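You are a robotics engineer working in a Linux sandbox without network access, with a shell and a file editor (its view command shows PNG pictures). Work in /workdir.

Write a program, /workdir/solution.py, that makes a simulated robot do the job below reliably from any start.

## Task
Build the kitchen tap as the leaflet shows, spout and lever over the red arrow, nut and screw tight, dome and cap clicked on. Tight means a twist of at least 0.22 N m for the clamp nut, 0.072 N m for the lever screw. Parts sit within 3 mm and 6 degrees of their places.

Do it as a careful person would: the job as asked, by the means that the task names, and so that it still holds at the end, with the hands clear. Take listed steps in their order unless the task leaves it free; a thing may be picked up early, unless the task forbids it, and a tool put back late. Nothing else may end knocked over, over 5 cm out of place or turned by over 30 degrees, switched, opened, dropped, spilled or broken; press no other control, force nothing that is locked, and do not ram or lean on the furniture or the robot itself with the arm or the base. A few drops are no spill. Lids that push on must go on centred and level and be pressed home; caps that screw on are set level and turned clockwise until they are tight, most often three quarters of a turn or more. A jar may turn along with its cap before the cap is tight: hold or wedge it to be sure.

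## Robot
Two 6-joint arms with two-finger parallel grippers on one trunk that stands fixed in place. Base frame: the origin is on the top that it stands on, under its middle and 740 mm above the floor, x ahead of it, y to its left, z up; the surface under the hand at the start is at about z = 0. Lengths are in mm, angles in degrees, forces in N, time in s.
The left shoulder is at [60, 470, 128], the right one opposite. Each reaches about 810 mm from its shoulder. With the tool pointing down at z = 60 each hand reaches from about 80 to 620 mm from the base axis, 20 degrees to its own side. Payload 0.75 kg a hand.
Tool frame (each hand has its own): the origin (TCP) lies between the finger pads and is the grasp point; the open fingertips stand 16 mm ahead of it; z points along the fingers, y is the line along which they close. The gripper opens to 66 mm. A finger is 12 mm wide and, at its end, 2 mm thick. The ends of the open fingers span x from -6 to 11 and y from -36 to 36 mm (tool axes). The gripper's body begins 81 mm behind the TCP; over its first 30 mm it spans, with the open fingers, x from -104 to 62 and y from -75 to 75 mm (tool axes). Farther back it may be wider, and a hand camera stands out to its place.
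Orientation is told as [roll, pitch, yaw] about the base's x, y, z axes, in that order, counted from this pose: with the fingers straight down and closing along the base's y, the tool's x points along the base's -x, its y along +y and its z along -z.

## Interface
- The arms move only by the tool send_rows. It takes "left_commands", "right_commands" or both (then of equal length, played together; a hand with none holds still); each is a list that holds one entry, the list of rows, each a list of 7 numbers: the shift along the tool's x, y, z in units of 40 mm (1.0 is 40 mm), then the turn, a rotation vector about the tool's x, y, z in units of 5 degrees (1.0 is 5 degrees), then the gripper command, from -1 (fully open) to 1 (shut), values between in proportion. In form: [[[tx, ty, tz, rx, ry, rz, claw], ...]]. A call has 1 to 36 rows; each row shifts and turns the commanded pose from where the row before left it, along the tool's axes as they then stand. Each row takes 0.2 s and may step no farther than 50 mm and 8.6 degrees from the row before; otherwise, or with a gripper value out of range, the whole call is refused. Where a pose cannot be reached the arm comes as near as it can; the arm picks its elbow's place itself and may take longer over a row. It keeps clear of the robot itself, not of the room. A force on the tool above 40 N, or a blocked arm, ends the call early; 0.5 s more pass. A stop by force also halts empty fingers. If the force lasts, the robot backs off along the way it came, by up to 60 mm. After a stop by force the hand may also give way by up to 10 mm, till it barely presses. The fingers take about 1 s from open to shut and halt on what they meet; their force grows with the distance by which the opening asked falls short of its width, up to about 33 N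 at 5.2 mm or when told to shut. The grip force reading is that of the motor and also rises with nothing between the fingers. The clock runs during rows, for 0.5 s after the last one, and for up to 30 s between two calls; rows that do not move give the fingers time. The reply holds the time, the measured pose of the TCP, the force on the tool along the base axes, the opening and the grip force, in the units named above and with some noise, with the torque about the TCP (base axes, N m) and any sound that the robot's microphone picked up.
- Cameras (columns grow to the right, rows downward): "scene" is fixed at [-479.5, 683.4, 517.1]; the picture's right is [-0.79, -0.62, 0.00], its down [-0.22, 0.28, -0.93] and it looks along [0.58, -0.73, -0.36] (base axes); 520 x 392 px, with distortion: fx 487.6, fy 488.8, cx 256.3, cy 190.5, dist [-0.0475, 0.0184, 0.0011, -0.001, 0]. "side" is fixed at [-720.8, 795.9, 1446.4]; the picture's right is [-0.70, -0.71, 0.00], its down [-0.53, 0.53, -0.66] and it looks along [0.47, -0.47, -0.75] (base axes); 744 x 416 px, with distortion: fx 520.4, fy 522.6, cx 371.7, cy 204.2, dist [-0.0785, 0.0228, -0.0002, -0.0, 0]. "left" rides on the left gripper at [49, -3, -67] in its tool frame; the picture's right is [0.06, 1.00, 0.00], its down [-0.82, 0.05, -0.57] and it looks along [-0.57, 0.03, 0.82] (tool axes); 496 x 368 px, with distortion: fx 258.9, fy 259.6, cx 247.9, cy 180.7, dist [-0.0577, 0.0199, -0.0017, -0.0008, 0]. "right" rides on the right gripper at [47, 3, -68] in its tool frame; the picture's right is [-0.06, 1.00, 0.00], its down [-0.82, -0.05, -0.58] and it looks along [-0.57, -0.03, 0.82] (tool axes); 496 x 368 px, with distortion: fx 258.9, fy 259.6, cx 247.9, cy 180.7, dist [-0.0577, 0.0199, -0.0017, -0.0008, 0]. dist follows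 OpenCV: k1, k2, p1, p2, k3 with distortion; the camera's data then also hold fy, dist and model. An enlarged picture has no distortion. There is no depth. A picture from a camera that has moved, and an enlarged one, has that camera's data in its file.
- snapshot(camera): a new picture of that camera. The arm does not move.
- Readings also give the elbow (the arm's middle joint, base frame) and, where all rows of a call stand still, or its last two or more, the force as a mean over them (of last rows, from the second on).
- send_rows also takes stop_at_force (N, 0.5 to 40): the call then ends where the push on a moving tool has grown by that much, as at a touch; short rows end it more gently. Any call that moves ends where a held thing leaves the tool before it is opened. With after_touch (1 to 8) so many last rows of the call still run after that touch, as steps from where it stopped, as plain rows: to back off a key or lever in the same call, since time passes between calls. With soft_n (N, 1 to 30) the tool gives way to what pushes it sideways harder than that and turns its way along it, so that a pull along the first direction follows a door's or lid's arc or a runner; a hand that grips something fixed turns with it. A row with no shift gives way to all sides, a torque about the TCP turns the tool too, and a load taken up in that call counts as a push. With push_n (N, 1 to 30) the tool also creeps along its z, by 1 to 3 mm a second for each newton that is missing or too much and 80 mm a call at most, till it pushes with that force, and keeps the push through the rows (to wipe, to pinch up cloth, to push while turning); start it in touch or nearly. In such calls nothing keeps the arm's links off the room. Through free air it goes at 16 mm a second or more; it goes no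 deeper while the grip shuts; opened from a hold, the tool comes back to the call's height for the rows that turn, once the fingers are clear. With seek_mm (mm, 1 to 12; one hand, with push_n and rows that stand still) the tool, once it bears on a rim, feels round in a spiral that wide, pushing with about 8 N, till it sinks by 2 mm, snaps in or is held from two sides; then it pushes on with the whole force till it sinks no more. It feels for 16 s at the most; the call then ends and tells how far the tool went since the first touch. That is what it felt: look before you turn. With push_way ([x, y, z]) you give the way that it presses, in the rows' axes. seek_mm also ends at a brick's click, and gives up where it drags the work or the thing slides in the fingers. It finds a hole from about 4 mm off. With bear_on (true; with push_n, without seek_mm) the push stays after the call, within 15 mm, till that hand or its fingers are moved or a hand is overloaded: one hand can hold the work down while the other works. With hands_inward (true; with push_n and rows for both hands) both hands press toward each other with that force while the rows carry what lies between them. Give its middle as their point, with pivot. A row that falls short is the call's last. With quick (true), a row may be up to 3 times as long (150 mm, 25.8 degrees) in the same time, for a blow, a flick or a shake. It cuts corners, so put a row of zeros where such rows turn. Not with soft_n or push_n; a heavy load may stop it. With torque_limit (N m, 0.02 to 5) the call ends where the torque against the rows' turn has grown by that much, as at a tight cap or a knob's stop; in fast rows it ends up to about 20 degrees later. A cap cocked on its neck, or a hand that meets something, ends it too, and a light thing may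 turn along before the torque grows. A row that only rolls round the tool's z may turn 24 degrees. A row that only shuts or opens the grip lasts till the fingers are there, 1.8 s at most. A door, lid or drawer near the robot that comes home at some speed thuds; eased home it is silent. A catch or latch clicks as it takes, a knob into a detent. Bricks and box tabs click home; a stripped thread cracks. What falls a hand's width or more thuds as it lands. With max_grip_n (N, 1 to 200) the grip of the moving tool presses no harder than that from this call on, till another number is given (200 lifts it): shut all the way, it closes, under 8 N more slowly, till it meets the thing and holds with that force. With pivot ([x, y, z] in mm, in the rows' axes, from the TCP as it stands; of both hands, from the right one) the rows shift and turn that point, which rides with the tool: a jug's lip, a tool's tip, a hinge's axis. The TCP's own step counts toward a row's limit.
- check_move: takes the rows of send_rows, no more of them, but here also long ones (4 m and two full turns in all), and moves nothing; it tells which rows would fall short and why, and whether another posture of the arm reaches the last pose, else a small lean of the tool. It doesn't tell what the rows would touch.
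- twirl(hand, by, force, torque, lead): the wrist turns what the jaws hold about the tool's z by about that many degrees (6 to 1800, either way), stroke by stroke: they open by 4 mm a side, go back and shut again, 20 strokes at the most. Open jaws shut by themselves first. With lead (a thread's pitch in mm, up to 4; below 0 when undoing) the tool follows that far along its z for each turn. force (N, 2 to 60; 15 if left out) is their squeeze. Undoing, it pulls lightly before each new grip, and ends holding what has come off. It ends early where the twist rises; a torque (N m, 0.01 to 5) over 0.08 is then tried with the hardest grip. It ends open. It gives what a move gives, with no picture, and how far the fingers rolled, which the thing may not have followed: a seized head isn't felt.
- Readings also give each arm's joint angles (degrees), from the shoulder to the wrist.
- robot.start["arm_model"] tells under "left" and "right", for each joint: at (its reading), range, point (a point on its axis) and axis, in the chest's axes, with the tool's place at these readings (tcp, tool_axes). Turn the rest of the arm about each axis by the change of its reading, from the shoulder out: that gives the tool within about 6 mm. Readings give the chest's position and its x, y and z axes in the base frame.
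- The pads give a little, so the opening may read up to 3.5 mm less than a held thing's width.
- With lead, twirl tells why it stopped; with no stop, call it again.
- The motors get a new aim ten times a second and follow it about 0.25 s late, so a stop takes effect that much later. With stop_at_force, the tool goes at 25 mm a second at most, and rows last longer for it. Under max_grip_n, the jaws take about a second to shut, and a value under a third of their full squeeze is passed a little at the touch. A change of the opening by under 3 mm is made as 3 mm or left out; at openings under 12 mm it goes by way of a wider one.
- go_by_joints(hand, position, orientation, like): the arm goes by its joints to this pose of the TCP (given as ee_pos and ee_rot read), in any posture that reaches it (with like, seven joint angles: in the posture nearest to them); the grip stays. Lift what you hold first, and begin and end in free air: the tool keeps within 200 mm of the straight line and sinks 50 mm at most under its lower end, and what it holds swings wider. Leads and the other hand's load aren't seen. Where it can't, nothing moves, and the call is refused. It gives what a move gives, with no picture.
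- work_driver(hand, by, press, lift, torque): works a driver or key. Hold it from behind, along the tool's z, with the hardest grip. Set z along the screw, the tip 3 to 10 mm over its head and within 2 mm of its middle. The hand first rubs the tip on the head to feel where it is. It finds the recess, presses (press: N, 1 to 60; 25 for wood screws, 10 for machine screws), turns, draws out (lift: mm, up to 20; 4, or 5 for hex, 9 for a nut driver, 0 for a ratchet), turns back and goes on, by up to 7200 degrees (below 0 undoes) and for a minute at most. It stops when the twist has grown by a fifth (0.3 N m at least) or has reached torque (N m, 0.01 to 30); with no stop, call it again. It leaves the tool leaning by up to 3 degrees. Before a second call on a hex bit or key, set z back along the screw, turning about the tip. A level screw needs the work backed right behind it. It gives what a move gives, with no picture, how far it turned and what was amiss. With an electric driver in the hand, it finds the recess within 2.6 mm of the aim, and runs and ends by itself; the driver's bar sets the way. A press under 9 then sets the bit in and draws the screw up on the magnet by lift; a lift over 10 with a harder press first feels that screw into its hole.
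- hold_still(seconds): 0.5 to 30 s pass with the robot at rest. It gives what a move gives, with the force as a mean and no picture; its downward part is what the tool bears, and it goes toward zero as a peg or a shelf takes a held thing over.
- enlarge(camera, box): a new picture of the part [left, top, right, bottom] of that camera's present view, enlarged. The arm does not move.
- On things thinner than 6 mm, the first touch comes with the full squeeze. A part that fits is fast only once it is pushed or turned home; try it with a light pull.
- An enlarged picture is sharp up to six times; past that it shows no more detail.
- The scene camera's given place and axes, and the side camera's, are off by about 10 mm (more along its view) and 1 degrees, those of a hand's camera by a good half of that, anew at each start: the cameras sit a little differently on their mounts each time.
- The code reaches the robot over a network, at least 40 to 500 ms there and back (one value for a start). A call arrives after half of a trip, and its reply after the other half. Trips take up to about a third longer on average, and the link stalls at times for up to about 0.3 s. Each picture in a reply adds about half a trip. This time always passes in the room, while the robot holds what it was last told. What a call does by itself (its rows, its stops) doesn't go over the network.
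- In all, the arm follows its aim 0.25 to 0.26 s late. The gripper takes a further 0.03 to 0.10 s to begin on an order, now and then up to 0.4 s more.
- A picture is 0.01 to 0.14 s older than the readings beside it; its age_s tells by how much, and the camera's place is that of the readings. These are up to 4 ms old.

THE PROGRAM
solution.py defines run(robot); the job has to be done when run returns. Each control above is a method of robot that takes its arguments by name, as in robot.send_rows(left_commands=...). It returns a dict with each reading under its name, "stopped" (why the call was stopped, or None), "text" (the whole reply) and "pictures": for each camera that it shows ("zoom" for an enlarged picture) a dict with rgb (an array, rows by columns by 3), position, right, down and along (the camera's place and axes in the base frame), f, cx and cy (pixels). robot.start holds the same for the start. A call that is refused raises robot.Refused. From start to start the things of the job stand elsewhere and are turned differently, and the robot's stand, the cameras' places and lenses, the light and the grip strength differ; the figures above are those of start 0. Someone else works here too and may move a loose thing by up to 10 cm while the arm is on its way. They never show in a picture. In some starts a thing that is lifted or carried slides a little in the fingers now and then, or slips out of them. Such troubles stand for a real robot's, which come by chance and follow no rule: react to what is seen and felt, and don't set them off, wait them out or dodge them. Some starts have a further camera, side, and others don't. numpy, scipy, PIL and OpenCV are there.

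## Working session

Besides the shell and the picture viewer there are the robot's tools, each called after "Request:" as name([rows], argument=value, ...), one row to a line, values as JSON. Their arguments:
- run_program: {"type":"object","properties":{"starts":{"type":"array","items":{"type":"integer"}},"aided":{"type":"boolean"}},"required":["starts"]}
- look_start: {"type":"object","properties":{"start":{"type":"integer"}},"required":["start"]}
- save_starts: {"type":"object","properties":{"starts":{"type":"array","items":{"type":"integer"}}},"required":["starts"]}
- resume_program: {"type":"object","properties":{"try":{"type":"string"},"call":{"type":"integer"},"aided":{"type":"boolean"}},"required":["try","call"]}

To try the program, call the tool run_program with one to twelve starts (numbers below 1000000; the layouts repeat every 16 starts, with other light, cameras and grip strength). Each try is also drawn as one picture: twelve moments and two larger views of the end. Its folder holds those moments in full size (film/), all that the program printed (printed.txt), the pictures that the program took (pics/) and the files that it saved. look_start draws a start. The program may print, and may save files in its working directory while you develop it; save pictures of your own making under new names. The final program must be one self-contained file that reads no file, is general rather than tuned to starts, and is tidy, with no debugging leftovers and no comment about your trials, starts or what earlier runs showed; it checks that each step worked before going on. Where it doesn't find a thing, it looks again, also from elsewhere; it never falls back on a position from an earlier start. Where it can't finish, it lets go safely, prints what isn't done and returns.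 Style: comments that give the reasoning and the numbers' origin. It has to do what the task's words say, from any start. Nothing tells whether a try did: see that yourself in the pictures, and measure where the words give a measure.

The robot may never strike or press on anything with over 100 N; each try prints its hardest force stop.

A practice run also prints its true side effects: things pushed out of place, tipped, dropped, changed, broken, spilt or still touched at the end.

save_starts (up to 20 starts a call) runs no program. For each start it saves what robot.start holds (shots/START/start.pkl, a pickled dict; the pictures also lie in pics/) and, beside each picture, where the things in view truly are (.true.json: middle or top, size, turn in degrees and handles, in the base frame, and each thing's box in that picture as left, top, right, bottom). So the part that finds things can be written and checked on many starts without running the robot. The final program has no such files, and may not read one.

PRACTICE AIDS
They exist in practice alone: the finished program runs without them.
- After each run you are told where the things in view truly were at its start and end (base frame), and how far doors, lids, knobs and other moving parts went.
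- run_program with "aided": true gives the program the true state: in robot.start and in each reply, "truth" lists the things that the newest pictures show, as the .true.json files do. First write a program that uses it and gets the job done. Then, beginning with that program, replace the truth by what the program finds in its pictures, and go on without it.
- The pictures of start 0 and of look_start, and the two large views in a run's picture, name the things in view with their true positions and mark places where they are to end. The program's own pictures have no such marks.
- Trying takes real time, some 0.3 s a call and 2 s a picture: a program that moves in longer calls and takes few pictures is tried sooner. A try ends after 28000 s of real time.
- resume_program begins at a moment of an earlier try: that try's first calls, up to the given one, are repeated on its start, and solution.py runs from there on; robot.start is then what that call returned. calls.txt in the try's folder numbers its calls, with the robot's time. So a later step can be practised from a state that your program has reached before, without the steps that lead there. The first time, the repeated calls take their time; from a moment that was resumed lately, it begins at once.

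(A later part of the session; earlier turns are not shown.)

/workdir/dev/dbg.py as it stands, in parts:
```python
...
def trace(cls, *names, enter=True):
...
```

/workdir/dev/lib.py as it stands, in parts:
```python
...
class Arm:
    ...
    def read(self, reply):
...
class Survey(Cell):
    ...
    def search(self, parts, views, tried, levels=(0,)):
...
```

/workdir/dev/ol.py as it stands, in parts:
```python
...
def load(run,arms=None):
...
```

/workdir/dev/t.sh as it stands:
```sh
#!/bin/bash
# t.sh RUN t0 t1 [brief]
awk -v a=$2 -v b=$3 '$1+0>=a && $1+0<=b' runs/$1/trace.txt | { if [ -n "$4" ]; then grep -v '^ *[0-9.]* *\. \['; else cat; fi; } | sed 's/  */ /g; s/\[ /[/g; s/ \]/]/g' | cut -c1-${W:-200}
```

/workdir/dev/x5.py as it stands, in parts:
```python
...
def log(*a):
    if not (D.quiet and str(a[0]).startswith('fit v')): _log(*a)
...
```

```bash
cd /workdir && cat src/30_arm.py src/70_cell.py
```

```text
# ---------------------------------------------------------------- one arm

# What the readings do not know: the base's tilt and shift, the six joints' zero errors, and the
# camera's tilt and shift on its mount. These are their likely sizes, from the robot's description.
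ERROR_SPREAD = np.array([0.6] * 3 + [4.0] * 3 + [1.2, 1.0, 1.0, 3.0, 2.5, 3.0] + [0.6] * 3 + [6, 6, 12])
FULL_OPENING = 66.0
SHOULDER = np.eye(6)[1]
GIVE = np.array([4, 6, 7, 4, 3.2, 8])  # each joint stays within so many degrees of its command, even under load
TOUCH = 6.5  # friction alone makes Fz read up to 4 N while the hand sinks
TIP = np.array([3.7, 0, 15.8])  # midway between the fingertips, which end a little off the tool's axis


def camera_pose(picture):
    axes = np.array([picture["right"], picture["down"], picture["along"]]).T
    return pose(Rotation.from_matrix(axes).as_matrix(), picture["position"])


class Arm:
    """Moves one arm by true poses. q holds the joint angles as read, aim those commanded."""

    def __init__(self, robot, side):
        self.robot, self.side = robot, side
        self.chain = Chain(robot.start, side)
        self.lens = robot.start["pictures"][side]
        self.told_mount = inv(self.chain.tool) @ camera_pose(self.lens)
        self.set_errors(np.zeros(len(ERROR_SPREAD)))
        self.heard, self.slipped = "", False
        self.read(robot.start)
        self.aim, self.slack = self.q.copy(), True  # slack: the shoulder may be anywhere in its play
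        self.opening = FULL_OPENING
        self.part, self.held = None, None  # what is in the fingers, and its pose in the tool's frame

    def set_errors(self, errors):
        self.errors = errors
        self.base = shift(self.chain.shoulder) @ from_six(errors[:6]) @ shift(-self.chain.shoulder)
        self.zeros = errors[6:12]
        self.mount = self.told_mount @ from_six(errors[12:])

    def tool_at(self, q):
        return self.base @ self.chain.forward(q + self.zeros)

    @property
    def tool(self):
        return self.tool_at(self.q)

    @property
    def clicked(self):
        return "snap" in self.heard or "click" in self.heard

    @property
    def holding(self):
        return self.part is not None and not self.slipped and abs(self.width + 1 - self.part.span) < 4

    @property
    def twist(self):
        """The torque against a clockwise turn. About the tool's own axis, only the last joint's friction shows."""
        return -self.moment @ self.chain.forward(self.q)[:3, 2]

    def solve(self, T, spare=3.0):
        """Joint readings at which the tool truly has this pose, or None."""
        q = self.chain.inverse(inv(self.base) @ T)
        q = None if q is None else q - self.zeros
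        return q if self.chain.allows(q, spare) else None

    def joints_from(self, told):
        """Poses are reported finer than joint angles, except where the elbow is nearly straight."""
        q = self.chain.inverse(told)
        return q if q is not None and np.abs(q - self.q).max() < 3 else self.q

    def joints_of(self, picture):
        return self.joints_from(camera_pose(picture) @ inv(self.told_mount))

    def read(self, reply):
        side = self.side
        self.q = np.array(reply[side + "_joint angles"])[JOINTS]
        attitude = Rotation.from_euler("xyz", reply[side + "_ee_rot"], degrees=True).as_matrix()
        self.q = self.joints_from(pose(attitude, reply[side + "_ee_pos"]) @ DOWN)
        self.force = np.array(reply.get(side + "_mean force", reply[side + "_force"]))
        self.moment = np.array(reply[side + "_moment"])
        self.width = reply[side + "_width"]
        self.heard += reply.get("heard", "")

    def steps(self, path):
        poses = [self.chain.forward(q) for q in path]
        return np.array([to_six(inv(a) @ b) for a, b in zip(poses, poses[1:])])

    def send(self, aims, speed=40.0, rest=0, **options):
        """Command a line of joint angles at so many mm a row. Returns why it ended early, or None."""
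        path = [self.aim]
        for aim in aims:
            last = path[-1]
            turns, shifts = np.linalg.norm(self.steps(np.linspace(last, aim, 9)).reshape(8, 2, 3), axis=2).max(0) * 8
            size = max(shifts, 5.5 * turns, 5.5 * np.abs(aim - last).max())
            count = max(1, math.ceil(size / speed))  # 40 mm go with 7.3 degrees, under a row's 50 and 8.6
            path += list(np.linspace(last, aim, count + 1)[1:])
        return self.play(self.steps(path + [path[-1]] * rest), path[-1], **options)

    def play(self, steps, aim, **options):
        self.slack = True
        claw = 1 - 2 * self.opening / FULL_OPENING
        rows = [np.r_[step[3:] / 40, step[:3] / 5, claw].tolist() for step in steps]
        for first in range(0, len(rows), 36):
            reply = self.robot.send_rows(**{self.side + "_commands": [rows[first:first + 36]]}, **options)
            self.read(reply)
            why = reply["stopped"] or ("out of reach" if "out of reach" in reply["text"] else None)
            if why:
                self.aim = self.q.copy()  # the robot does the same
                self.slipped |= "left the tool" in why
                return why
        self.aim = aim
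        if (np.abs(aim - self.q) > GIVE).any():  # near a joint's end, or near itself, the robot drops rows without a word
            self.resync()
            return "it fell short"
        return None

    def roll(self, angle, step=20, **options):
        """Turn the last joint alone, clockwise as seen along the fingers; its reading then falls."""
        count = max(1, math.ceil(abs(angle) / step))
        return self.play([np.r_[0, 0, angle / count, 0, 0, 0]] * count, self.aim - np.eye(6)[5] * angle, **options)

    def hoist(self, q):
        """A command that leaves the tool no lower than q has it, whichever way the shoulder came."""
        return q - SHOULDER * math.hypot(*(apply(self.tool_at(q), self.chain.wrist_in_tool) - self.chain.shoulder)[:2]) / 200

    def follow(self, path):
        """Go through these joint angles, in free air."""
        why = self.send([self.hoist(q) for q in path], 28 if self.part else 40)
        if why:
            raise Trouble(f"the {self.side} arm was stopped on its way: {why}")

    def levers(self, point):
        """How the tool turns and a point of it moves for a degree of each joint."""
        at, columns = apply(self.tool, point), []
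        for link, axis, on_axis in zip(self.chain.links(self.q + self.zeros), self.chain.axes, self.chain.points):
            axis = (self.base @ link)[:3, :3] @ axis
            columns.append(np.r_[axis, np.radians(cross(axis, at - apply(self.base @ link, on_axis)))])
        return np.array(columns).T

    def change_for(self, move, twist=(0, 0, 0), point=TIP):
        """The change of joint angles that shifts a point of the tool and turns the tool about it."""
        at = apply(self.tool, point)
        now, then = (self.chain.inverse(inv(self.base) @ T @ self.tool)
                     for T in (np.eye(4), shift(at + move) @ turn(twist) @ shift(-at)))
        if now is None or then is None:
            raise Trouble(f"the {self.side} arm is at the end of its reach")
        return wrap(then - now)

    def but_shoulder(self, change, point):
        """The change of the other joints that comes nearest to doing the same."""
        levers = self.levers(point) * np.c_[[1, 1, 1, 2, 2, 0.5]]
        return np.insert(np.linalg.lstsq(np.delete(levers, 1, 1), levers @ change, rcond=None)[0], 1, 0)

    def nudge(self, move, twist=(0, 0, 0), point=TIP, speed=6.0):
        """A fine move that never takes the shoulder back.

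        On the forward side of its play the shoulder's friction bears a push; on the other side
        it gives way at once and tilts the tool.
        """
        change = self.change_for(move, twist, point)
        if change[1] < 0:
            change = self.but_shoulder(change, point)
        if self.slack:
            change[1] += max(0, self.q[1] - self.aim[1] - 0.4)
        why = self.send([self.aim + change], speed)
        self.slack = False
        return why

    def miss(self, T, point=TIP):
        return apply(T, point) - apply(self.tool, point), rotvec(T @ inv(self.tool))

    def settle(self, T, point=TIP, across=0.5, upright=2.0, tries=14):
        """Come down on a pose from above, till a point of the tool is within so many mm of its place."""
        for _ in range(tries):
            move, twist = self.miss(T, point)
            if math.hypot(*move[:2]) < across and move[2] > -upright and np.linalg.norm(twist) < 0.6 + across / 2:
                return True
            gain = 0.8 if move[2] < -8 else 0.55
            move[2] = min(0, move[2] + 1.2)  # the arm creeps on by that much
            if self.nudge(move * gain, twist * gain, point) or self.force[2] > 2 * TOUCH:
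                raise Trouble(f"the {self.side} hand met something on its way down")
        return False

    def sink(self, T, point, step, force):
        """Lower a point of the tool onto its place in T, or till Fz reads that force. Returns the mm left."""
        behind = 0.0
        while True:
            move, twist = self.miss(T, point)
            if move[2] > -0.5 or self.force[2] > force or behind > 4 + force / 2 or math.hypot(*move[:2]) > 5:
                return -move[2]
            down = min(step, 0.3 - move[2])
            aside = (move - move.clip(-0.2, 0.2)).clip(-1.2, 1.2) / 2  # a stuck joint that is pushed on jumps
            if self.nudge(np.r_[aside[:2], -down], twist.clip(-1, 1) * 0.3, point):
                return -self.miss(T, point)[0][2]
            behind = max(0.0, 0.9 * behind + down - (self.miss(T, point)[0][2] - move[2]))

    def press(self, point, force):
        """Bear straight down till Fz reads that force. Shoulder and elbow give about 0.25 degrees per N m."""
        for _ in range(12):
            if self.force[2] > force - 1 or self.clicked:
                break
            torques = -np.degrees(self.levers(point)[5]) / 1000 * min(6, force - self.force[2])
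            if self.send([self.aim + torques * [0, 0.12, 0.25, 0, 0, 0]], 4):
                break

    def relax(self):
        """Stop pushing; otherwise the hand would plunge as the fingers open."""
        self.send([self.q - 0.6 * SHOULDER], 6)

    def poise(self, T, point):
        """Bring a point of the tool to rest at its place in T, from a few mm off.

        In the middle of its play the shoulder does not creep. The elbow still sticks and slips,
        so the place has to hold for two calls running.
        """
        self.send([np.where(SHOULDER, (self.q + self.hoist(self.q)) / 2, self.aim)], 12)
        was_there = False
        for _ in range(18):
            move = self.miss(T, point)[0]
            if move[2] < 0 and self.force[2] > TOUCH:
                move[2] = 0
            there = math.hypot(*move[:2]) < 1.2 and abs(move[2]) < 0.8
            if there and was_there:
                break
            step, was_there = (move / 2).clip(-1, 1) * (not there), there
            self.send([self.aim + self.but_shoulder(self.change_for(step, point=point), point)], 6)

    def lift(self, rise):
        path = raised(self, self.q, self.tool[2, 3] + rise, 12)
        return self.send([self.hoist(q) for q in path[1:]], 14)

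    def grip(self, opening, rest=3, **options):
        self.opening = float(np.clip(opening, 0, FULL_OPENING))
        self.send([], rest=rest, **options)

    def resync(self):
        """After the robot's own routines the command is unknown; only this call sets it outright."""
        aim = self.q - 0.6 * SHOULDER
        T = self.chain.forward(aim)
        attitude = Rotation.from_matrix((T @ DOWN)[:3, :3]).as_euler("xyz", degrees=True)
        with contextlib.suppress(self.robot.Refused):
            self.read(self.robot.go_by_joints(hand=self.side, position=T[:3, 3].tolist(), orientation=attitude.tolist(),
                                              like=np.insert(aim, 2, 0).tolist()))
            self.aim = aim

    def picture(self, low, high):
        """An enlarged picture of the view between two corners, given as shares of its size."""
        box = np.round(np.array([low, high]) * self.lens["rgb"].shape[1::-1]).astype(int)
        return View(self, self.robot.enlarge(camera=self.side, box=box.ravel().tolist())["pictures"]["zoom"])

    def look(self, points, margin=10.0):
        """A picture enlarged on these points, with a margin in mm."""
        size = np.array(self.lens["rgb"].shape[1::-1])
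        seen = apply(inv(self.tool @ self.mount), np.atleast_2d(points))
        depth = np.maximum(seen[:, 2:], 20)
        flat = seen[:, :2] / depth
        flat = flat * (1 + self.lens["dist"][0] * np.minimum((flat ** 2).sum(1, keepdims=True), 1))
        at, pad = [self.lens["cx"], self.lens["cy"]] + self.lens["f"] * flat, self.lens["f"] * margin / depth
        low, high = ((at - pad).min(0) / size).clip(0, 1), ((at + pad).max(0) / size).clip(0, 1)
        half = max((high - low).max(), 1 / 6) / 2  # no detail is gained past six times
        middle = np.clip((low + high) / 2, half, 1 - half)
        return self.picture(middle - half, middle + half)


# ---------------------------------------------------------------- the two arms on their bench

# Spots from above which the hand cameras, between them, see all of the bench that is in reach.
LOOKOUTS = np.array([(x, side * y) for side in (1, -1)
                     for x, y in ((400, 110), (190, 90), (130, 260), (390, 320), (540, 230))])


def grid(xs, ys, zs):
    return np.stack(np.meshgrid(xs, ys, zs, indexing="ij"), -1).reshape(-1, 3).astype(float)


def robot_cloud(arms):
    """The post in the middle, which leans backwards, and the arms' feet."""
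    pieces = [Prism(52, 0, 50, ""), Prism(40, 50, 120, ""), Prism(22, 0, 500, "", frame=shift(Z * 100) @ turn(Y * -15))]
    for arm in arms:
        foot = shift(arm.chain.shoulder * [1, 1, 0])
        pieces += [Prism(radius, 0, height, "", frame=foot) for radius, height in ((108, 8), (68, 85), (55, 170))]
    return np.vstack([piece.skin()[::2] for piece in pieces])


class Cell:
    """What is known of the bench, and how the arms get about on it."""

    def __init__(self, robot):
        self.robot = robot
        self.arms = [Arm(robot, "left"), Arm(robot, "right")]
        self.body = robot_cloud(self.arms)
        # Until the bench has been seen, the hands stay as high as they start, and higher over its far end.
        ys = np.arange(-600, 600, 20)
        self.clutter = np.vstack([grid(np.arange(0, 520, 20), ys, 215), grid(np.arange(520, 800, 20), ys, 270)])
        self.calibration = self.busy = None
        self.places, self.last_seen = {}, {}  # the pose of each part found; where a missing one was
        self.overviews, self.details = [], []

    @property
    def stand(self):
        return self.calibration.stand

    def nearest(self, place):
        return sorted(self.arms, key=lambda arm: np.linalg.norm(arm.chain.shoulder - place))

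    def other(self, arm):
        return self.arms[arm is self.arms[0]]

    def home(self, part):
        return self.stand @ shift(Z * part.seat)

    def room(self, but=None, built=(), at_tap=False, clutter=True):
        """What is in the way, but for one part; with some parts as if built on, or without the tap's column."""
        places = self.places | {part: self.home(part) for part in built}
        cloud = np.vstack([self.body] + [self.clutter] * clutter
                          + [apply(T, part.skin) for part, T in places.items() if part is not but])
        if self.calibration:  # the slab is sunk a little, so that fingertips can come down on it
            cloud = np.vstack([cloud, apply(self.stand, np.vstack([SLAB.skin() - 3 * Z, BODY.skin()]))])
        if at_tap:
            cloud = cloud[np.linalg.norm(cloud[:, :2] - self.stand[:2, 3], axis=1) > np.where(cloud[:, 2] > 52, 31, 60)]
        return Room(cloud)

    def drive(self, arm, q):
        if arm is not self.busy:  # a stop of one arm also resets the other one's command
            self.busy = arm
            arm.resync()
        arm.follow(self.room().route(arm, q))

    def park(self, arm):
        """Fold an arm up in front of its own shoulder, out of the other one's way."""
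        parked = np.array([8.0, -22, 0, 0, 0, 0]) + [0, 0, 95, 0, 100, 0]
        if np.abs(arm.q - parked)[:3].max() > 8:
            self.drive(arm, parked)

    def travel(self, arm, q):
        if arm.tool_at(q)[1, 3] * np.sign(arm.chain.shoulder[1]) < 380:
            self.park(self.other(arm))
        self.drive(arm, q)

    def clear_viewpoints(self, arm, target, distances, pitches):
        """Viewpoints with room for the arm, in the order of these pitches and distances, then by nearness."""
        room, load = self.room(), load_of(arm.part, arm.held)
        for pitch, distance in itertools.product(pitches, distances):
            for q in sorted(viewpoints(arm, target, distance, pitch), key=lambda q: effort(q, arm.q)):
                if room.gap(arm, q, FULL_OPENING, load) > 25:
                    yield q

    def face(self, target, distances, pitches):
        """Take an arm to where it sees the target. Returns that arm, or None."""
        for arm in self.nearest(target):
            for q in self.clear_viewpoints(arm, target, distances, pitches):
                arm.opening = FULL_OPENING
                self.travel(arm, q)
                return arm
        return None

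    def tour(self, arm, target, distances, pitches, count):
        """Whole pictures of a target, from postures as unlike each other as can be."""
        options = np.array(list(self.clear_viewpoints(arm, target, distances, pitches)))
        chosen = [arm.q]
        for _ in range(min(count, len(options))):
            apart = np.linalg.norm((options[:, None] - chosen) * [3, 2, 1.5, 1, 1.5, 0.6], axis=2).min(1)
            chosen.append(options[apart.argmax()])
        for q in sorted(chosen[1:], key=lambda q: q[5] * -np.sign(arm.q[5])):
            self.travel(arm, q)
            yield arm.picture((0, 0), (1, 1))

    def scan(self, spots):
        """From high over each spot, keep one whole picture, and return four enlarged enough to show a screw."""
        details = []
        for spot in spots:
            if arm := self.face(np.r_[spot, 0], (365, 400), PLUMB + np.array([0, -8, 8, -18, 18])):
                self.overviews.append(arm.picture((0, 0), (1, 1)))
                details += [arm.picture(corner, np.add(corner, 0.46)) for corner in itertools.product((0.07, 0.47), (0, 0.4))]
        return details

    def views_of_red(self):
        """Further pictures of each red patch so far, from several sides."""
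        for middle in [middle for view in self.overviews for middle in red_patches(view)]:
            yield from self.tour(self.nearest(middle)[0], middle, (330,), (PLUMB, 8), 3)

    def find_stand(self):
        for view in itertools.chain(self.overviews, self.views_of_red()):
            found = spot_stand(view)
            if found is not None:
                self.calibration = Calibration(self.arms, pose(rot(Z * heading(found)), found[:3, 3] * [1, 1, 0]))
                self.calibration.add_stand(view, 30)
                return
        raise Trouble("the stand with the tap body is nowhere in sight")

    def calibrate(self, arm, distances, pitches, count):
        good = 0
        for overview in self.tour(arm, apply(self.stand, Z * 80), distances, pitches, count):
            self.overviews.append(overview)
            view = arm.look(apply(self.stand, np.vstack([SLAB.hull[4:], BODY.hull])), 25 if good < 2 else 8)
            good += self.calibration.add_stand(view, 70 if good < 3 else 20)

    def get_bearings(self):
        self.details = self.scan(LOOKOUTS)
        self.find_stand()
        for arm in self.arms[::-1]:
            any(self.calibration.add_fingers(view, 36) for view in self.overviews if view.arm is arm)
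            for _ in range(4):
                if self.calibration.add_fingers(arm.look(apply(arm.tool, finger_outline(arm.width).points), 4), 8):
                    break
                self.calibrate(arm, (300, 360), (-10, 10, 30), 1)
            self.calibrate(arm, (280, 340, 400), (-15, 0, 15, 30), 6)
```

```bash
cd /workdir && W=220 dev/t.sh 034_start116 960 1075 brief; grep -c inspect runs/034_start116/trace.txt
```

```text
 961.4 grip [66.] 200 w 66.0 F [2. -5. 5.] tip [275.9 5.7 116.7]
 966.1 fit v141 dome Fit([274.5 7.9 111.3] h88.6 l0.2 s0.84 n97)
 966.1 RESULT dome [0.5 0.2 -0.2] h0.0 l0.2 ([280.0, 10.0, 124.0], 92.0, 0, [112.0, 136.0]) snap
 966.1 ===== lever ([295.0, -158.0, 9.0], -61.0, 0, [0.0, 18.0]) #600
 966.1 locate(lever) #600
 966.1 locate -> True
 966.1 bring(lever) #600
 966.1 take(right,lever,[3.2 -1.9 20.8] h150.0 l180.0) #600
 978.5 relook(right,lever) #603
 978.5 BEST v142 lever Fit([274.1 -128.6 2.3] h-61.7 l4.9 s0.79 n122) mark [273.3 -129.8 18.7] true ([295.0, -158.0, 9.0], -61.0, 0, [0.0, 18.0]) [('leve', 0.79)]
 983.8 settle True 3 [-0.1 0.1 -1.6] [-0.1 -0.1 -0.]
 988.2 sink 7.7 n 4 miss [0.2 -0.6 0.5] [0.3 0.1 0.] F [0. 1. 2.]
 990.1 grip [0.] 200 w 36.9 F [1. 0. 3.] tip [273.5 -132.1 6.6]
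 991.8 fit v143 lever Fit([271.2 -134.2 31.3] h-61.8 l2.7 s0.75 n77)
 991.8 hold change [-0.9 -0.8 0.2 0.2 0.2 -1.3] w 36.7 true ([292.0, -163.0, 39.0], -61.0, 1, [30.0, 49.0])
 991.8 put_aside(right) #614
 991.8 set_down(right,[140. 0. 1.9] h105.0 l6.0) #614
1005.7 >> send_rows stopped in row 13 (right hand): the held thing left the tool; the commanded pose is now the measured one
1005.7 !! set_down the right arm was stopped on its way: stopped in row 13 (right hand): the held thing left the tool; the commanded pose is now the measured one
1005.7 !! put_aside the right arm was stopped on its way: stopped in row 13 (right hand): the held thing left the tool; the commanded pose is now the measured one
1005.7 !! bring the right arm was stopped on its way: stopped in row 13 (right hand): the held thing left the tool; the commanded pose is now the measured one
1005.7 recover() #616
1008.5 grip [10.] 200 w 10.0 F [0. 3. -0.] tip [141.1 5.9 59.6]
1010.6 ===== lever ([143.0, 51.0, 15.0], 117.0, 90, [-10.0, 40.0]) #619
1010.6 locate(lever) #619
1020.3 search(.,.,.,(0,50.00)) #627
1020.3 inspect([340. 9. 0.],lever) #627
1026.9 BEST v149 lever Fit([334.9 44. 22.9] h-90.3 l177.6 s0.41 n72) mark [335.5 43.7 6.4] true ([143.0, 51.0, 15.0], 117.0, 90, [-10.0, 40.0]) [('leve', 0.41), ('scre', 0.4), ('cap', 0.29)]
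1030.8 BEST v150 lever Fit([334.8 16.2 21.2] h89.6 l179.1 s0.34 n59) mark [335. 16.1 4.7] true ([143.0, 51.0, 15.0], 117.0, 90, [-10.0, 40.0]) [('scre', 0.4), ('leve', 0.34), ('cap', 0.34)]
1030.8 inspect([316. 9. 50.],lever) #631
1034.9 BEST v151 screw Fit([327.1 12. 54.2] h-91.0 l80.0 s0.56 n31) mark [327.2 16.9 53.3] true ([235.0, -282.0, 3.0], -74.0, 80, [-4.0, 11.0]) [('scre', 0.56), ('leve', 0.31), ('cap', 0.22)]
1040.4 BEST v152 screw Fit([328.1 37.2 54.2] h89.2 l80.0 s0.45 n23) mark [328. 32.3 53.3] true ([235.0, -282.0, 3.0], -74.0, 80, [-4.0, 11.0]) [('scre', 0.45), ('leve', 0.36), ('cap', 0.27)]
1040.4 inspect([155. 20. 0.],lever) #635
1045.4 BEST v153 screw Fit([145.8 15.8 4.1] h118.5 l80.0 s0.57 n42) mark [148.1 11.5 3.3] true ([235.0, -282.0, 3.0], -74.0, 80, [-4.0, 11.0]) [('scre', 0.57), ('cap', 0.43), ('leve', 0.38)]
1049.1 BEST v154 screw Fit([162.7 29.4 4.2] h132.4 l79.9 s0.48 n24) mark [166.1 25.8 3.3] true ([235.0, -282.0, 3.0], -74.0, 80, [-4.0, 11.0]) [('scre', 0.48), ('cap', 0.44), ('leve', 0.35)]
1049.1 inspect([302. 57. 50.],lever) #639
1053.5 BEST v155 lever Fit([275.8 48.6 65.8] h91.5 l176.0 s0.49 n87) mark [274.7 48.9 49.3] true ([143.0, 51.0, 15.0], 117.0, 90, [-10.0, 40.0]) [('leve', 0.49), ('scre', 0.47), ('cap', 0.22)]
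1057.3 BEST v156 screw Fit([321.6 81.9 54.3] h-3.1 l80.0 s0.44 n21) mark [316.7 82.2 53.5] true ([235.0, -282.0, 3.0], -74.0, 80, [-4.0, 11.0]) [('scre', 0.44), ('cap', 0.36), ('leve', 0.36)]
118
```

```bash
cd /workdir && W=200 dev/t.sh 034_start118 965 1040 brief; echo; W=200 dev/t.sh 034_start113 1440 1600 brief | grep -v -E 'locate|recover'
```

```text
 967.2 fit v155 lever Fit([324.1 59.7 144.2] h91.2 l4.8 s0.81 n127)
 967.2 RESULT lever [-0.2 -0.1 0.2] h1.1 l4.8 ([330.0, 94.0, 151.0], 91.0, 4, [138.0, 164.0]) 
 967.2 ===== screw ([276.0, 205.0, 3.0], -20.0, 80, [-4.0, 11.0]) #749
 967.2 locate(screw) #749
 967.2 locate -> True
 967.2 bring(screw) #749
 967.2 take(left,screw,[-11.4 0. -5.2] h180.0 l64.0) #749
 976.0 relook(left,screw) #750
 976.0 BEST v156 screw Fit([271.5 199.9 4.4] h-76.9 l80.2 s0.83 n65) mark [270.4 204.7 3.5] true ([276.0, 205.0, 3.0], -20.0, 80, [-4.0, 11.0]) [('scre', 0.83)]
 981.0 !! take the left hand met something on its way down
 981.0 !! bring the left hand met something on its way down
 981.0 recover() #753
 984.1 grip [34.5] 200 w 34.5 F [1. -2. 1.] tip [278. 196.3 26.7]
 987.1 ===== screw ([276.0, 205.0, 3.0], -20.0, 80, [-4.0, 11.0]) #756
 987.1 locate(screw) #756
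 987.1 locate -> True
 987.1 bring(screw) #756
 987.1 take(left,screw,[-11.4 0. -5.2] h180.0 l63.8) #756
 990.5 relook(left,screw) #757
 990.5 BEST v157 screw Fit([271.8 199.9 4.5] h-75.3 l80.4 s0.85 n62) mark [270.7 204.7 3.7] true ([276.0, 205.0, 3.0], -20.0, 80, [-4.0, 11.0]) [('scre', 0.85)]
 995.2 !! take the left hand met something on its way down
 995.2 !! bring the left hand met something on its way down
 995.2 recover() #760
 997.8 grip [34.5] 200 w 34.5 F [2. -1. 2.] tip [278.2 196.3 25.9]
1000.9 ===== screw ([276.0, 205.0, 3.0], -20.0, 80, [-4.0, 11.0]) #763
1000.9 locate(screw) #763
1000.9 locate -> True
1000.9 bring(screw) #763
1000.9 take(left,screw,[-11.4 0. -5.3] h180.0 l63.6) #763
1004.3 relook(left,screw) #764
1004.3 BEST v158 screw Fit([271.8 199.9 4.6] h-75.7 l80.5 s0.81 n59) mark [270.7 204.7 3.8] true ([276.0, 205.0, 3.0], -20.0, 80, [-4.0, 11.0]) [('scre', 0.81)]
1008.8 !! take the left hand met something on its way down
1008.8 !! bring the left hand met something on its way down
1008.8 recover() #767
1011.4 grip [34.5] 200 w 34.5 F [2. -1. 1.] tip [277.8 197. 25.1]
1014.2 ===== screw ([276.0, 205.0, 3.0], -20.0, 80, [-4.0, 11.0]) #770
1014.2 locate(screw) #770
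1014.2 locate -> True
1014.2 bring(screw) #770
1014.2 take(left,screw,[-11.4 0. -5.3] h180.0 l63.5) #770
1017.5 relook(left,screw) #771
1017.5 BEST v159 screw Fit([271.7 200. 4.7] h-75.6 l80.5 s0.83 n60) mark [270.7 204.8 3.8] true ([276.0, 205.0, 3.0], -20.0, 80, [-4.0, 11.0]) [('scre', 0.83)]
1024.9 settle True 5 [0. -0.3 -0.5] [0.1 -0.2 -0.2]
1028.5 sink 4.9 n 3 miss [-0.2 0.8 -0.4] [0.1 -0. -0.] F [1. 0. 2.]
1030.1 grip [0.] 200 w 7.8 F [0. -1. 3.] tip [272. 197.2 2.6]
1032.7 fit v160 screw Fit([268.3 203.5 33.4] h-79.6 l81.7 s0.80 n49)
1032.7 hold change [0.1 0. 0. -0. 0.2 -0.1] w 7.8 true ([273.0, 209.0, 32.0], -19.0, 81, [25.0, 39.0])
1032.7 put_aside(left) #783
1032.7 set_down(left,[190. 100. 4.2] h75.0 l80.0) #783

1448.7 relook(left,cap) #1178
1448.7 BEST v176 cap Fit([159.5 -2. -0.5] h75.4 l0.1 s0.96 n53) mark [159.5 -2. 8.] true ([158.0, -3.0, 5.0], -148.0, 0, [0.0, 11.0]) [('cap', 0.96)]
1453.9 settle True 4 [-0.2 -0.4 0.9] [-0.2 0.1 0.1]
1456.4 sink 2.5 n 3 miss [-0.1 1.6 0.7] [0.4 0.2 0.2] F [0. -0. 2.]
1458.0 grip [0.] 200 w 0.0 F [0. -2. 2.] tip [162.5 -1.9 -0.3]
1459.5 !! take the cap is not in the fingers
1462.3 grip [10.] 200 w 10.0 F [-0. 0. 1.] tip [160.6 4.1 27.7]
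1464.0 ===== cap ([191.0, -56.0, 5.0], -141.0, 0, [0.0, 11.0]) #1191
1465.8 search(.,.,.,(0,50.00)) #1197
1465.8 inspect([193. -53. 0.],cap) #1197
1475.5 BEST v182 cap Fit([192.5 -53.8 12.8] h172.7 l178.2 s0.67 n44) mark [192.4 -54.1 4.3] true ([191.0, -56.0, 5.0], -141.0, 0, [0.0, 11.0]) [('cap', 0.67)]
1475.5 bring(cap) #1201
1475.5 take(right,cap,[6. -3.5 -6.7] h-30.0 l51.8) #1201
1485.1 relook(right,cap) #1202
1485.1 BEST v183 cap Fit([192.2 -54.3 6.9] h-177.3 l179.9 s0.65 n52) mark [192.2 -54.3 -1.6] true ([191.0, -56.0, 5.0], -141.0, 0, [0.0, 11.0]) [('cap', 0.65)]
1488.8 settle True 2 [0.7 0.2 -1.2] [0.4 0.1 -0.1]
1494.6 sink 1.4 n 6 miss [1.1 -1.4 -1.8] [-0.4 0.1 -0.2] F [-3. -3. 10.]
1496.2 grip [0.] 200 w 20.8 F [-1. -3. 10.] tip [197.3 -52.2 6.1]
1498.1 hold change [0. 0. 0. 0. 0. 0.] w 20.8 true ([191.0, -60.0, 35.0], -141.0, 1, [29.0, 40.0])
1498.1 put_aside(right) #1213
1498.1 set_down(right,[160. 0. 10.9] h55.9 l87.5) #1213
1512.4 hold change [0. 0. 0. 0. 0. 0.] w 20.8 true ([156.0, 3.0, 63.0], -114.0, 92, [49.0, 77.0])
1515.7 settle True 3 [0.8 0.5 -1.4] [0. -0.2 0.]
1525.7 sink 9.9 n 12 miss [-0.7 0.3 -0.3] [-0. 0.1 0.1] F [-2. -3. 5.]
1525.7 let_go(right) #1229
1528.8 grip [38.] 200 w 37.8 F [-1. -2. -0.] tip [159.8 0.1 4.7]
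1532.3 search(.,.,.,(0,50.00)) #1238
1532.3 inspect([157. 3. 0.],cap) #1238
1542.6 BEST v189 cap Fit([160.7 0.1 9.5] h-30.1 l91.2 s0.93 n76) mark [153.4 4.3 9.3] true ([156.0, 0.0, 11.0], -121.0, 90, [-2.0, 24.0]) [('cap', 0.93)]
1542.6 bring(cap) #1242
1542.6 take(left,cap,[-11.5 0. 14.] h-0.0 l128.8) #1242
1555.0 relook(left,cap) #1243
1555.0 BEST v190 cap Fit([160.2 0.7 9.8] h-29.7 l90.2 s0.96 n54) mark [152.8 5. 9.7] true ([156.0, 0.0, 11.0], -121.0, 90, [-2.0, 24.0]) [('cap', 0.96)]
1555.0 !! relook the cap has turned
1555.0 !! take the cap has turned
1555.0 !! bring the cap has turned
1557.9 grip [47.8] 200 w 47.8 F [-0. -3. 0.] tip [158.2 3.2 68.3]
1559.6 ===== cap ([156.0, 0.0, 11.0], -121.0, 90, [-2.0, 24.0]) #1247
1559.6 bring(cap) #1247
1559.6 take(left,cap,[-6.7 0. 19.9] h180.0 l129.8) #1247
1564.3 relook(left,cap) #1248
1564.3 BEST v191 cap Fit([153.6 4.5 9.8] h149.7 l90.2 s0.72 n41) mark [160.9 0.2 9.8] true ([156.0, 0.0, 11.0], -121.0, 90, [-2.0, 24.0]) [('cap', 0.72)]
1564.3 !! relook the cap has turned
1564.3 !! take the cap has turned
1564.3 !! bring the cap has turned
1566.9 grip [47.8] 200 w 47.8 F [1. -2. 2.] tip [161.7 -1.8 70.4]
1568.9 ===== cap ([156.0, 0.0, 11.0], -121.0, 90, [-2.0, 24.0]) #1252
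1568.9 bring(cap) #1252
1568.9 take(left,cap,[-11.3 0. 14.5] h-0.0 l131.1) #1252
1580.1 relook(left,cap) #1253
1580.1 BEST v192 cap Fit([160.3 0.4 9.4] h149.1 l89.7 s0.96 n55) mark [152.9 4.7 9.5] true ([156.0, 0.0, 11.0], -121.0, 90, [-2.0, 24.0]) [('cap', 0.96)]
1580.1 !! relook the cap has turned
1580.1 !! take the cap has turned
1580.1 !! bring the cap has turned
1582.8 grip [47.8] 200 w 47.8 F [-0. -1. 2.] tip [157.2 2. 64.7]
1584.4 ===== cap ([156.0, 0.0, 11.0], -121.0, 90, [-2.0, 24.0]) #1257
1584.4 bring(cap) #1257
1584.4 take(left,cap,[-6.7 0. 19.9] h180.0 l129.7) #1257
1590.1 relook(left,cap) #1258
1590.1 BEST v193 cap Fit([153.8 4.1 10.7] h3.1 l89.9 s0.79 n45) mark [161.1 -0.2 10.7] true ([156.0, 0.0, 11.0], -121.0, 90, [-2.0, 24.0]) [('cap', 0.79)]
1597.9 settle True 7 [-0.4 -0.9 4.6] [-0.3 -0.1 0.1]
```

```bash
cd /workdir && grep -E 'inspect|BEST' runs/034_start116/trace.txt | awk '$1>1010' | grep -A2 -E 'inspect\(\[ *1[2-7][0-9]\. +[0-9]{1,2}\. ' | cut -c1-150 | head -30; cat dev/pv.py; cat dev/ds.py
```

```text
1040.4    inspect([155.  20.   0.],lever) #635
1045.4     BEST v153 screw Fit([145.8  15.8   4.1] h118.5 l80.0 s0.57 n42) mark [148.1  11.5   3.3] true ([235.0, -282.0, 3.0], -74.0, 80, [-4.0, 11.0
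1049.1     BEST v154 screw Fit([162.7  29.4   4.2] h132.4 l79.9 s0.48 n24) mark [166.1  25.8   3.3] true ([235.0, -282.0, 3.0], -74.0, 80, [-4.0, 11.0
--
1117.7    inspect([130.  75.   0.],lever) #683
1122.5     BEST v183 screw Fit([119.8  93.5   4.2] h131.0 l80.0 s0.52 n28) mark [123.1  89.7   3.3] true ([235.0, -282.0, 3.0], -74.0, 80, [-4.0, 11.0
1126.8     BEST v184 screw Fit([125.1  85.9   4.2] h-65.3 l80.0 s0.60 n35) mark [123.1  90.4   3.4] true ([235.0, -282.0, 3.0], -74.0, 80, [-4.0, 11.0
--
1366.6    inspect([154.  20.   0.],lever) #869
1371.7     BEST v320 screw Fit([159.3  22.1   4.2] h126.6 l80.1 s0.56 n38) mark [162.2  18.1   3.3] true ([235.0, -282.0, 3.0], -74.0, 80, [-4.0, 11.0
1375.7     BEST v321 screw Fit([148.8  43.5   4.1] h151.4 l80.0 s0.56 n34) mark [153.1  41.2   3.2] true ([235.0, -282.0, 3.0], -74.0, 80, [-4.0, 11.0
--
1630.3    inspect([135.  65.   0.],lever) #1037
1635.1     BEST v432 screw Fit([145.9  40.3   4.3] h-55.0 l80.1 s0.59 n59) mark [143.1  44.4   3.4] true ([235.0, -282.0, 3.0], -74.0, 80, [-4.0, 11.0
1639.8     BEST v433 screw Fit([128.6  79.5   4.2] h-66.9 l80.0 s0.67 n47) mark [126.7  84.    3.3] true ([235.0, -282.0, 3.0], -74.0, 80, [-4.0, 11.0
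--
1746.5    inspect([154.  19.   0.],lever) #1121
1751.7     BEST v494 screw Fit([159.6  23.1   4.2] h122.6 l80.0 s0.54 n30) mark [162.2  19.    3.3] true ([235.0, -282.0, 3.0], -74.0, 80, [-4.0, 11.0
1755.6     BEST v495 cap Fit([162.5  15.5  -0. ] h0.0 l0.0 s0.48 n27) mark [162.5  15.5   8.5] true ([369.0, -105.0, 5.0], -11.0, 0, [0.0, 11.0]) [('c
--
1879.9    inspect([130.  70.   0.],lever) #1205
1885.0     BEST v548 screw Fit([118.8  92.9   4.2] h113.1 l80.0 s0.55 n43) mark [120.7  88.4   3.3] true ([235.0, -282.0, 3.0], -74.0, 80, [-4.0, 11.0
1888.7     BEST v549 screw Fit([126.4  85.4   4.1] h-60.8 l79.9 s0.68 n57) mark [124.   89.7   3.3] true ([235.0, -282.0, 3.0], -74.0, 80, [-4.0, 11.0
--
2069.9    inspect([154.  19.   0.],lever) #1356
2074.8     BEST v660 screw Fit([151.8   7.2   4.2] h-59.4 l80.2 s0.55 n47) mark [149.3  11.4   3.3] true ([235.0, -282.0, 3.0], -74.0, 80, [-4.0, 11.0
2079.0     BEST v661 screw Fit([147.9  41.8   4.1] h76.4 l80.0 s0.56 n47) mark [146.8  37.    3.3] true ([235.0, -282.0, 3.0], -74.0, 80, [-4.0, 11.0]
--
2323.8    inspect([135.  65.   0.],lever) #1524
2342.5     BEST v773 screw Fit([145.9  40.4   4.3] h-57.0 l80.1 s0.57 n50) mark [143.3  44.5   3.4] true ([235.0, -282.0, 3.0], -74.0, 80, [-4.0, 11.0
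"""pv.py cols scale RUN idx[r].. RUN idx.. -> v/a.png: pictures by view index, with their fits drawn"""
from ol import *
def views(run):
    S=pickle.load(open(run+'/state.pkl','rb')); L=pickle.load(open(run+'/log.pkl','rb'))
    for c,p in L[0][2]['pictures'].items(): p['rgb']=cv2.imread(f'{run}/pics/000_{c}.png')[:,:,::-1]
    rb=Dummy(); rb.start=L[0][2]; arms={s:Arm(rb,s) for s in('left','right')}
    for s,a in arms.items(): a.set_errors(S['errors'][s])
    files=sorted([f for f in glob.glob(run+'/pics/*.png') if not os.path.basename(f).startswith('000')],key=lambda f:int(os.path.basename(f).split('_')[0])); out=[]
    for d,f in zip(S['views'],files):
        v=View.__new__(View); v.__dict__.update(d); v.rgb=np.ascontiguousarray(cv2.imread(f)[:,:,::-1]); v.arm=arms.get(d['side']); v.part=BYNAME.get(d.get('part')); v.size=np.array(v.rgb.shape[1::-1]); v.index=len(out); v.file=f; out.append(v)
    S['arms']=arms; S['robot']=rb
    return S,out
BYNAME={p.name:p for p in PARTS}
if __name__=='__main__':
    ims=[]
    if os.path.exists('v/a.png'): os.remove('v/a.png')
    for i in sys.argv[3:]:
        if '_' in i: S,vs=views('runs/'+i); run=i; continue
        v=vs[int(i.rstrip('r'))]; im=v.rgb[:,:,::-1].copy()
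        for n,T,s,c in ([] if i.endswith('r') else sorted(getattr(v,'fits',[]),key=lambda f:-f[2]*f[3])[:1]):
            if n in BYNAME: draw(v,BYNAME[n].outline,T,hidden=v.fingers(BYNAME[n]),im=im)
        cv2.putText(im,f'{run[9:]}:{v.index} t{v.clock:.0f}',(3,14),0,.5,(0,0,255)); ims.append(cv2.resize(im,(496,368)))
    mont(ims,'v/a.png',int(sys.argv[1]),float(sys.argv[2]))
"""survey dataset"""
from pv import *
exec(open('/workdir/dev/aid.py').read().split('def refresh')[0])
RUNS=sorted(glob.glob('/workdir/runs/023_*'))
def cell(run,cls=None):
    S,vs=views(run); c=(cls or Job)(S['robot']); c.arms=[S['arms']['left'],S['arms']['right']]
    c.calibration=Calibration(c.arms,S['stand']); c.overviews=[vs[i] for i in S['overviews'] if i<68]; c.details=[vs[i] for i in S['details']]
    T={}
    for v in vs[:68]: T.update(getattr(v,'truth',{}))
    c.truth=T; c.true={p:true_pose(T[n]) for n,(p,_) in NAMES.items() if n in T}; c.centres={p:np.array(T[n]['centre']) for n,(p,_) in NAMES.items() if n in T}; c.vs=vs; c.name=run[-2:]
    return c
```

```bash
cd /workdir && export OMP_NUM_THREADS=1; W=250 dev/t.sh 034_start118 976 984; grep -n -E '^(75[0-3]) ' runs/034_start118/calls.txt | cut -c1-400; python3 - <<'E'
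import pickle
L=pickle.load(open('runs/034_start118/log.pkl','rb'))
for k in range(748,756):
    e=L[k]; r=e[2]; print(k,e[0],r.get('clock'),r.get('left_force'),r.get('left_joint angles'),r.get('stopped'), r.get('text','')[:100].replace('\n',' '))
E
python3 dev/pv.py 3 1 034_start113 176r 182r 183r 034_start116 153r 432r 433r
```

```text
 976.0 relook(left,screw) #750
 976.0 BEST v156 screw Fit([271.5 199.9 4.4] h-76.9 l80.2 s0.83 n65) mark [270.4 204.7 3.5] true ([276.0, 205.0, 3.0], -20.0, 80, [-4.0, 11.0]) [('scre', 0.83)]
 979.8 . [-1. 0.3 -31.6] [0.8 0.7 -1.3] got [-0.4 -0.1 -28.6] at [273.5 194.3 28.5] F [-4. 3. 9.] M [0.33 -0.5 0.19] w 24.5
 981.0 . [-0.6 0.4 -8.7] [0.3 0.7 0.1] got [4.6 -1.2 -0.3] at [278.2 193.1 28.2] F [-5. 11. 19.] M [0.13 -0.94 0.37] w 24.5
 981.0 !! take the left hand met something on its way down
 981.0 !! bring the left hand met something on its way down
 981.0 recover() #753
750:750 976.1 s enlarge
751:751 979.8 s send_rows
752:752 981.0 s send_rows
753:753 982.7 s send_rows
748 enlarge None None None None 
749 send_rows 976.0 [1.2, 0.7, 3.1] [40.9, -8.3, 0.0, 141.9, 52.9, 22.7, 95.4] None 
750 enlarge None None None None 
751 send_rows 979.8 [-3.7, 2.7, 9.2] [40.6, -2.8, 0.0, 143.3, 65.7, 20.6, 79.5] None 
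752 send_rows 981.0 [-5.0, 10.6, 18.8] [40.0, -2.2, 0.0, 143.3, 70.0, 20.4, 74.6] None 
753 send_rows 982.7 [2.5, -1.8, 1.9] [39.9, -2.3, 0.0, 143.3, 70.3, 20.3, 73.7] None 
754 send_rows 984.1 [1.4, -2.0, 0.6] [39.8, -2.3, 0.0, 143.4, 70.8, 20.5, 73.3] None 
755 send_rows 987.1 [-0.2, -1.7, -4.6] [39.7, -10.3, 0.0, 140.2, 47.5, 26.6, 98.7] None 
```

View /workdir/v/a.png

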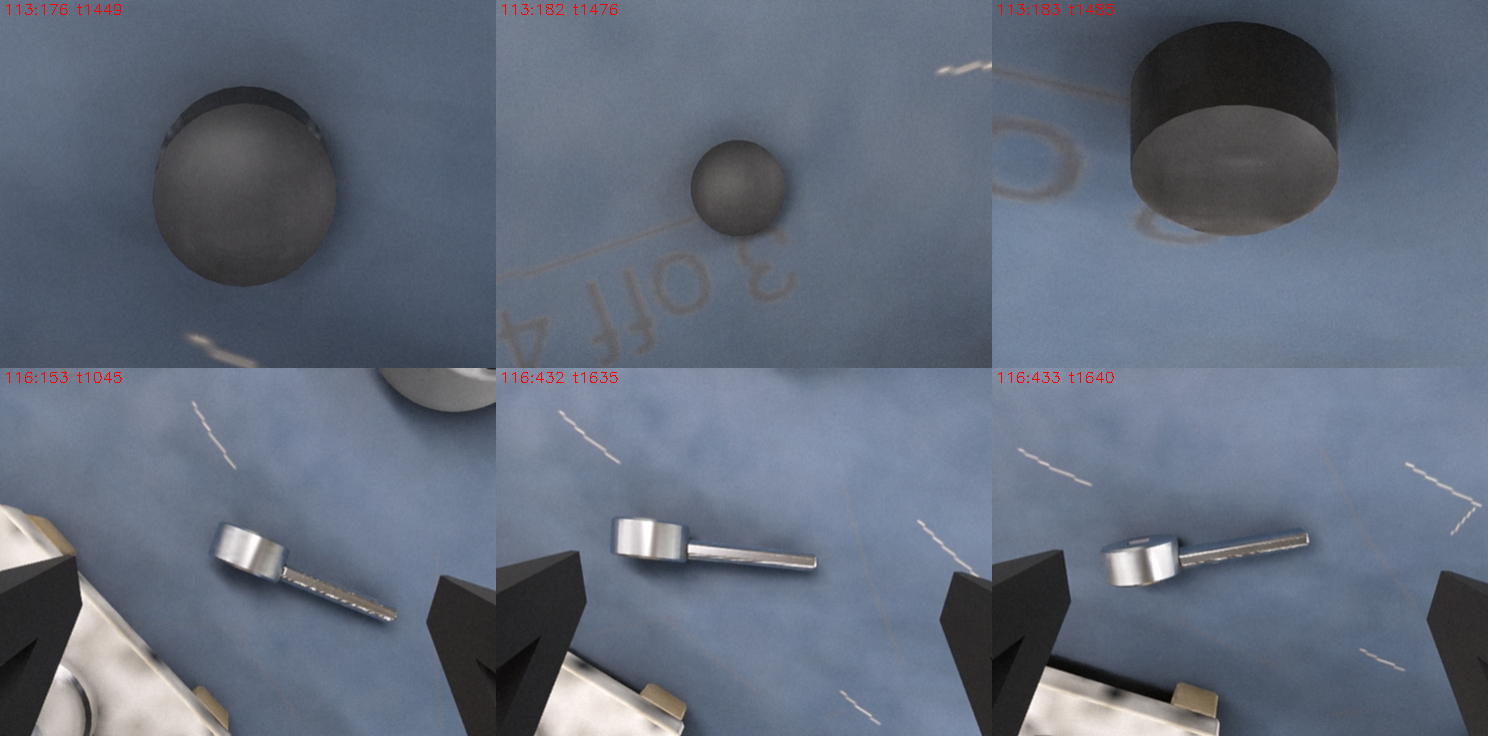

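```bash
cd /workdir && export OMP_NUM_THREADS=1; python3 - <<'E'
import glob,re,collections,numpy as np
D=collections.defaultdict(list); Wd=collections.defaultdict(list)
for f in sorted(glob.glob('runs/02[45]_*/trace.txt')+glob.glob('runs/03[34]_*/trace.txt')):
    L=open(f).read().split('\n'); part=None
    for k,l in enumerate(L):
        l=re.sub(' +',' ',l)
        m=re.search(r'relook\(\w+,([a-z ]+)\)',l)
        if m: part=m.group(1); z=None
        m=re.search(r' sink \S+ n (\d+) miss \[ ?(\S+) (\S+) (\S+?) ?\]',l)
        if m and part: z=float(m.group(4))
        m=re.search(r'grip \[0\.\] 200 w (\S+)',l)
        if m and part and z is not None: D[part].append(z); Wd[part].append(float(m.group(1))); part=None
for p,v in D.items():
    print(p,len(v),np.round(np.percentile(v,[0,5,25,50,75,95,100]),1), 'w',np.round(np.percentile([w for w in Wd[p] if w>1],[0,2,5,50,95,98,100]),1))
E
cat src/60_room.py | sed -n 1,200p
```

```text
base ring 44 [-0.4 -0.2  0.   0.4  0.8  1.3  2.5] w [52.9 53.  53.  54.  54.9 54.9 55. ]
spout 39 [-0.4 -0.3  0.3  0.6  0.8  0.9  1.5] w [49.6 49.6 49.7 49.9 50.1 50.2 50.2]
slip ring 37 [-0.4 -0.2  0.   0.2  0.5  1.   2. ] w [49.  49.  49.  49.3 50.9 50.9 51. ]
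cartridge 65 [-0.5 -0.4 -0.1  0.4  1.   3.2  4.2] w [22.2 22.2 22.2 22.5 32.8 32.9 33.1]
clamp nut 68 [-0.5 -0.4  0.   0.6  1.1  2.7  3.5] w [47.8 47.8 47.8 48.1 48.4 48.4 48.4]
dome 47 [-0.4 -0.2 -0.   0.2  0.7  2.1  3.8] w [52.9 53.  53.  54.5 55.  55.2 55.2]
lever 52 [-0.4 -0.2  0.3  0.7  1.   2.3  2.9] w [35.1 35.6 35.6 35.9 36.7 36.8 36.9]
screw 48 [-2.  -1.4 -0.   0.3  0.7  1.5  2. ] w [7.6 7.7 7.7 7.8 8.  8.  8.1]
cap 50 [-1.8  0.   0.4  0.8  1.1  2.4  2.6] w [20.2 20.4 20.4 20.7 21.1 21.1 21.1]


# ---------------------------------------------------------------- keeping clear of things

@functools.lru_cache(None)
def hand_balls(opening):
    """The hand as balls (x, y, z, radius); those far from the tips are padded, since they stray more."""
    balls = [(55, 0, -75, 18), (35, 0, -80, 14), (-50, 0, -125, 22), (-100, 12, -127, 36), (-100, -12, -127, 36)]
    balls += [(0, y, -97, 24) for y in range(-60, 61, 20)] + [(0, 0, z, 42) for z in (-125, -160, -200)]
    for back in (1, 4, 8, 13, 19, 27, 37, 49, 62, 76):
        (far, inner, z), _, (near, outer, _), _ = finger_section(opening, back)
        near, half = near + 0.13 * back, (outer - inner) / 2
        for x in np.linspace(far + half, near - half, 4):
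            balls += [(x, side * (inner + half), z, half + 0.07 * back) for side in (1, -1)]
    return np.array(balls, float)


def arm_balls(arm, q, opening, load=None):
    """Centres and radii of balls round the forearm, the hand and the points that it carries."""
    links = arm.chain.links(q + arm.zeros)
    elbow, wrist = (apply(arm.base @ links[k], arm.chain.points[k]) for k in (2, 4))
    balls = hand_balls(round(opening))
    if load is not None:
        balls = np.vstack([balls, np.c_[load, np.ones(len(load))]])
    centres = apply(arm.base @ links[-1] @ arm.chain.tool, balls[:, :3])
    return np.vstack([centres, np.linspace(elbow, wrist, 10)]), np.r_[balls[:, 3], np.full(10, 38)]


def load_of(part, held):
    return None if part is None else apply(held, part.skin[::max(1, len(part.skin) // 150)])


class Room:
    """Everything that an arm must not touch, as a cloud of points over the bench."""

    def __init__(self, cloud):
        self.tree = cKDTree(cloud)

    def distance(self, points, limit=80):
        return np.minimum(self.tree.query(points, distance_upper_bound=limit)[0], limit)

    def gap(self, arm, q, opening, load=None, bench=True):
        centres, radii = arm_balls(arm, q, opening, load)
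        free = self.distance(centres) - radii
        above = (centres[:, 2] - radii)[bench | (radii > 6)]  # fingertips have to come down to the bench
        return min(free.min(), above.min())

    def gap_along(self, arm, path, load):
        gaps = []
        for a, b in zip(path, path[1:]):
            count = 2 + int(np.abs(b - a) @ [10, 10, 8, 4, 4, 2] / 25)  # mm that the hand moves per degree
            gaps += [self.gap(arm, q, arm.width, load) for q in np.linspace(a, b, count)]
        return min(gaps)

    def route(self, arm, end):
        """Up, across and down, at the lowest height that leaves room for the arm's 20 mm of play."""
        load, routes = load_of(arm.part, arm.held), []
        for height in (0, 110, 160, 210, 250, 290, 330, 380):
            up, down = raised(arm, arm.q, height), raised(arm, end, height)[::-1]
            gap = min(self.gap_along(arm, [up[-1], down[0]], load),
                      self.gap_along(arm, [arm.q] + up, load) + 22, self.gap_along(arm, down + [end], load) + 22)
            routes.append((gap - height / 100, up[1:] + down))
            if gap > 22:
                return routes[-1][1]
        gap, path = max(routes, key=lambda route: route[0])
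        if gap < 4:
            raise Trouble(f"the {arm.side} arm has no clear way")
        return path


def raised(arm, q, height, step=40):
    """Joint angles from q up to a height: straight up while that is in reach, then by the shoulder."""
    path = [q]
    while len(path) < 12 and (T := arm.tool_at(path[-1]))[2, 3] < height - 5:
        rise = min(step, height - T[2, 3])
        q = arm.solve(shift(Z * rise) @ T)
        path.append(path[-1] - SHOULDER * rise / 9 if q is None else q)
    return path


def effort(a, b):
    """Roughly the seconds between two postures."""
    return (np.abs(a - b) * [1.6, 1.6, 1.3, 1, 1, 1]).max() / 36


def attitude(yaw, pitch=0.0):
    """Fingers down, turned by yaw; a positive pitch swings them towards the camera's side."""
    return turn(Z * yaw) @ DOWN @ turn(Y * pitch)


def viewpoints(arm, target, distance, pitch):
    """Postures that have the target in the upper half of the picture, where the fingers never are."""
    sight = apply(arm.mount, distance * unit(np.array([0, -0.2, 1])))
    for yaw in range(0, 360, 15):
        q = arm.solve(shift(target) @ attitude(yaw, pitch) @ shift(-sight), spare=6)
        if q is not None and q[2] > 30 and abs(q[3]) < 80:
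            yield q


PLUMB = 24  # the pitch at which such a viewpoint is straight above its target
```

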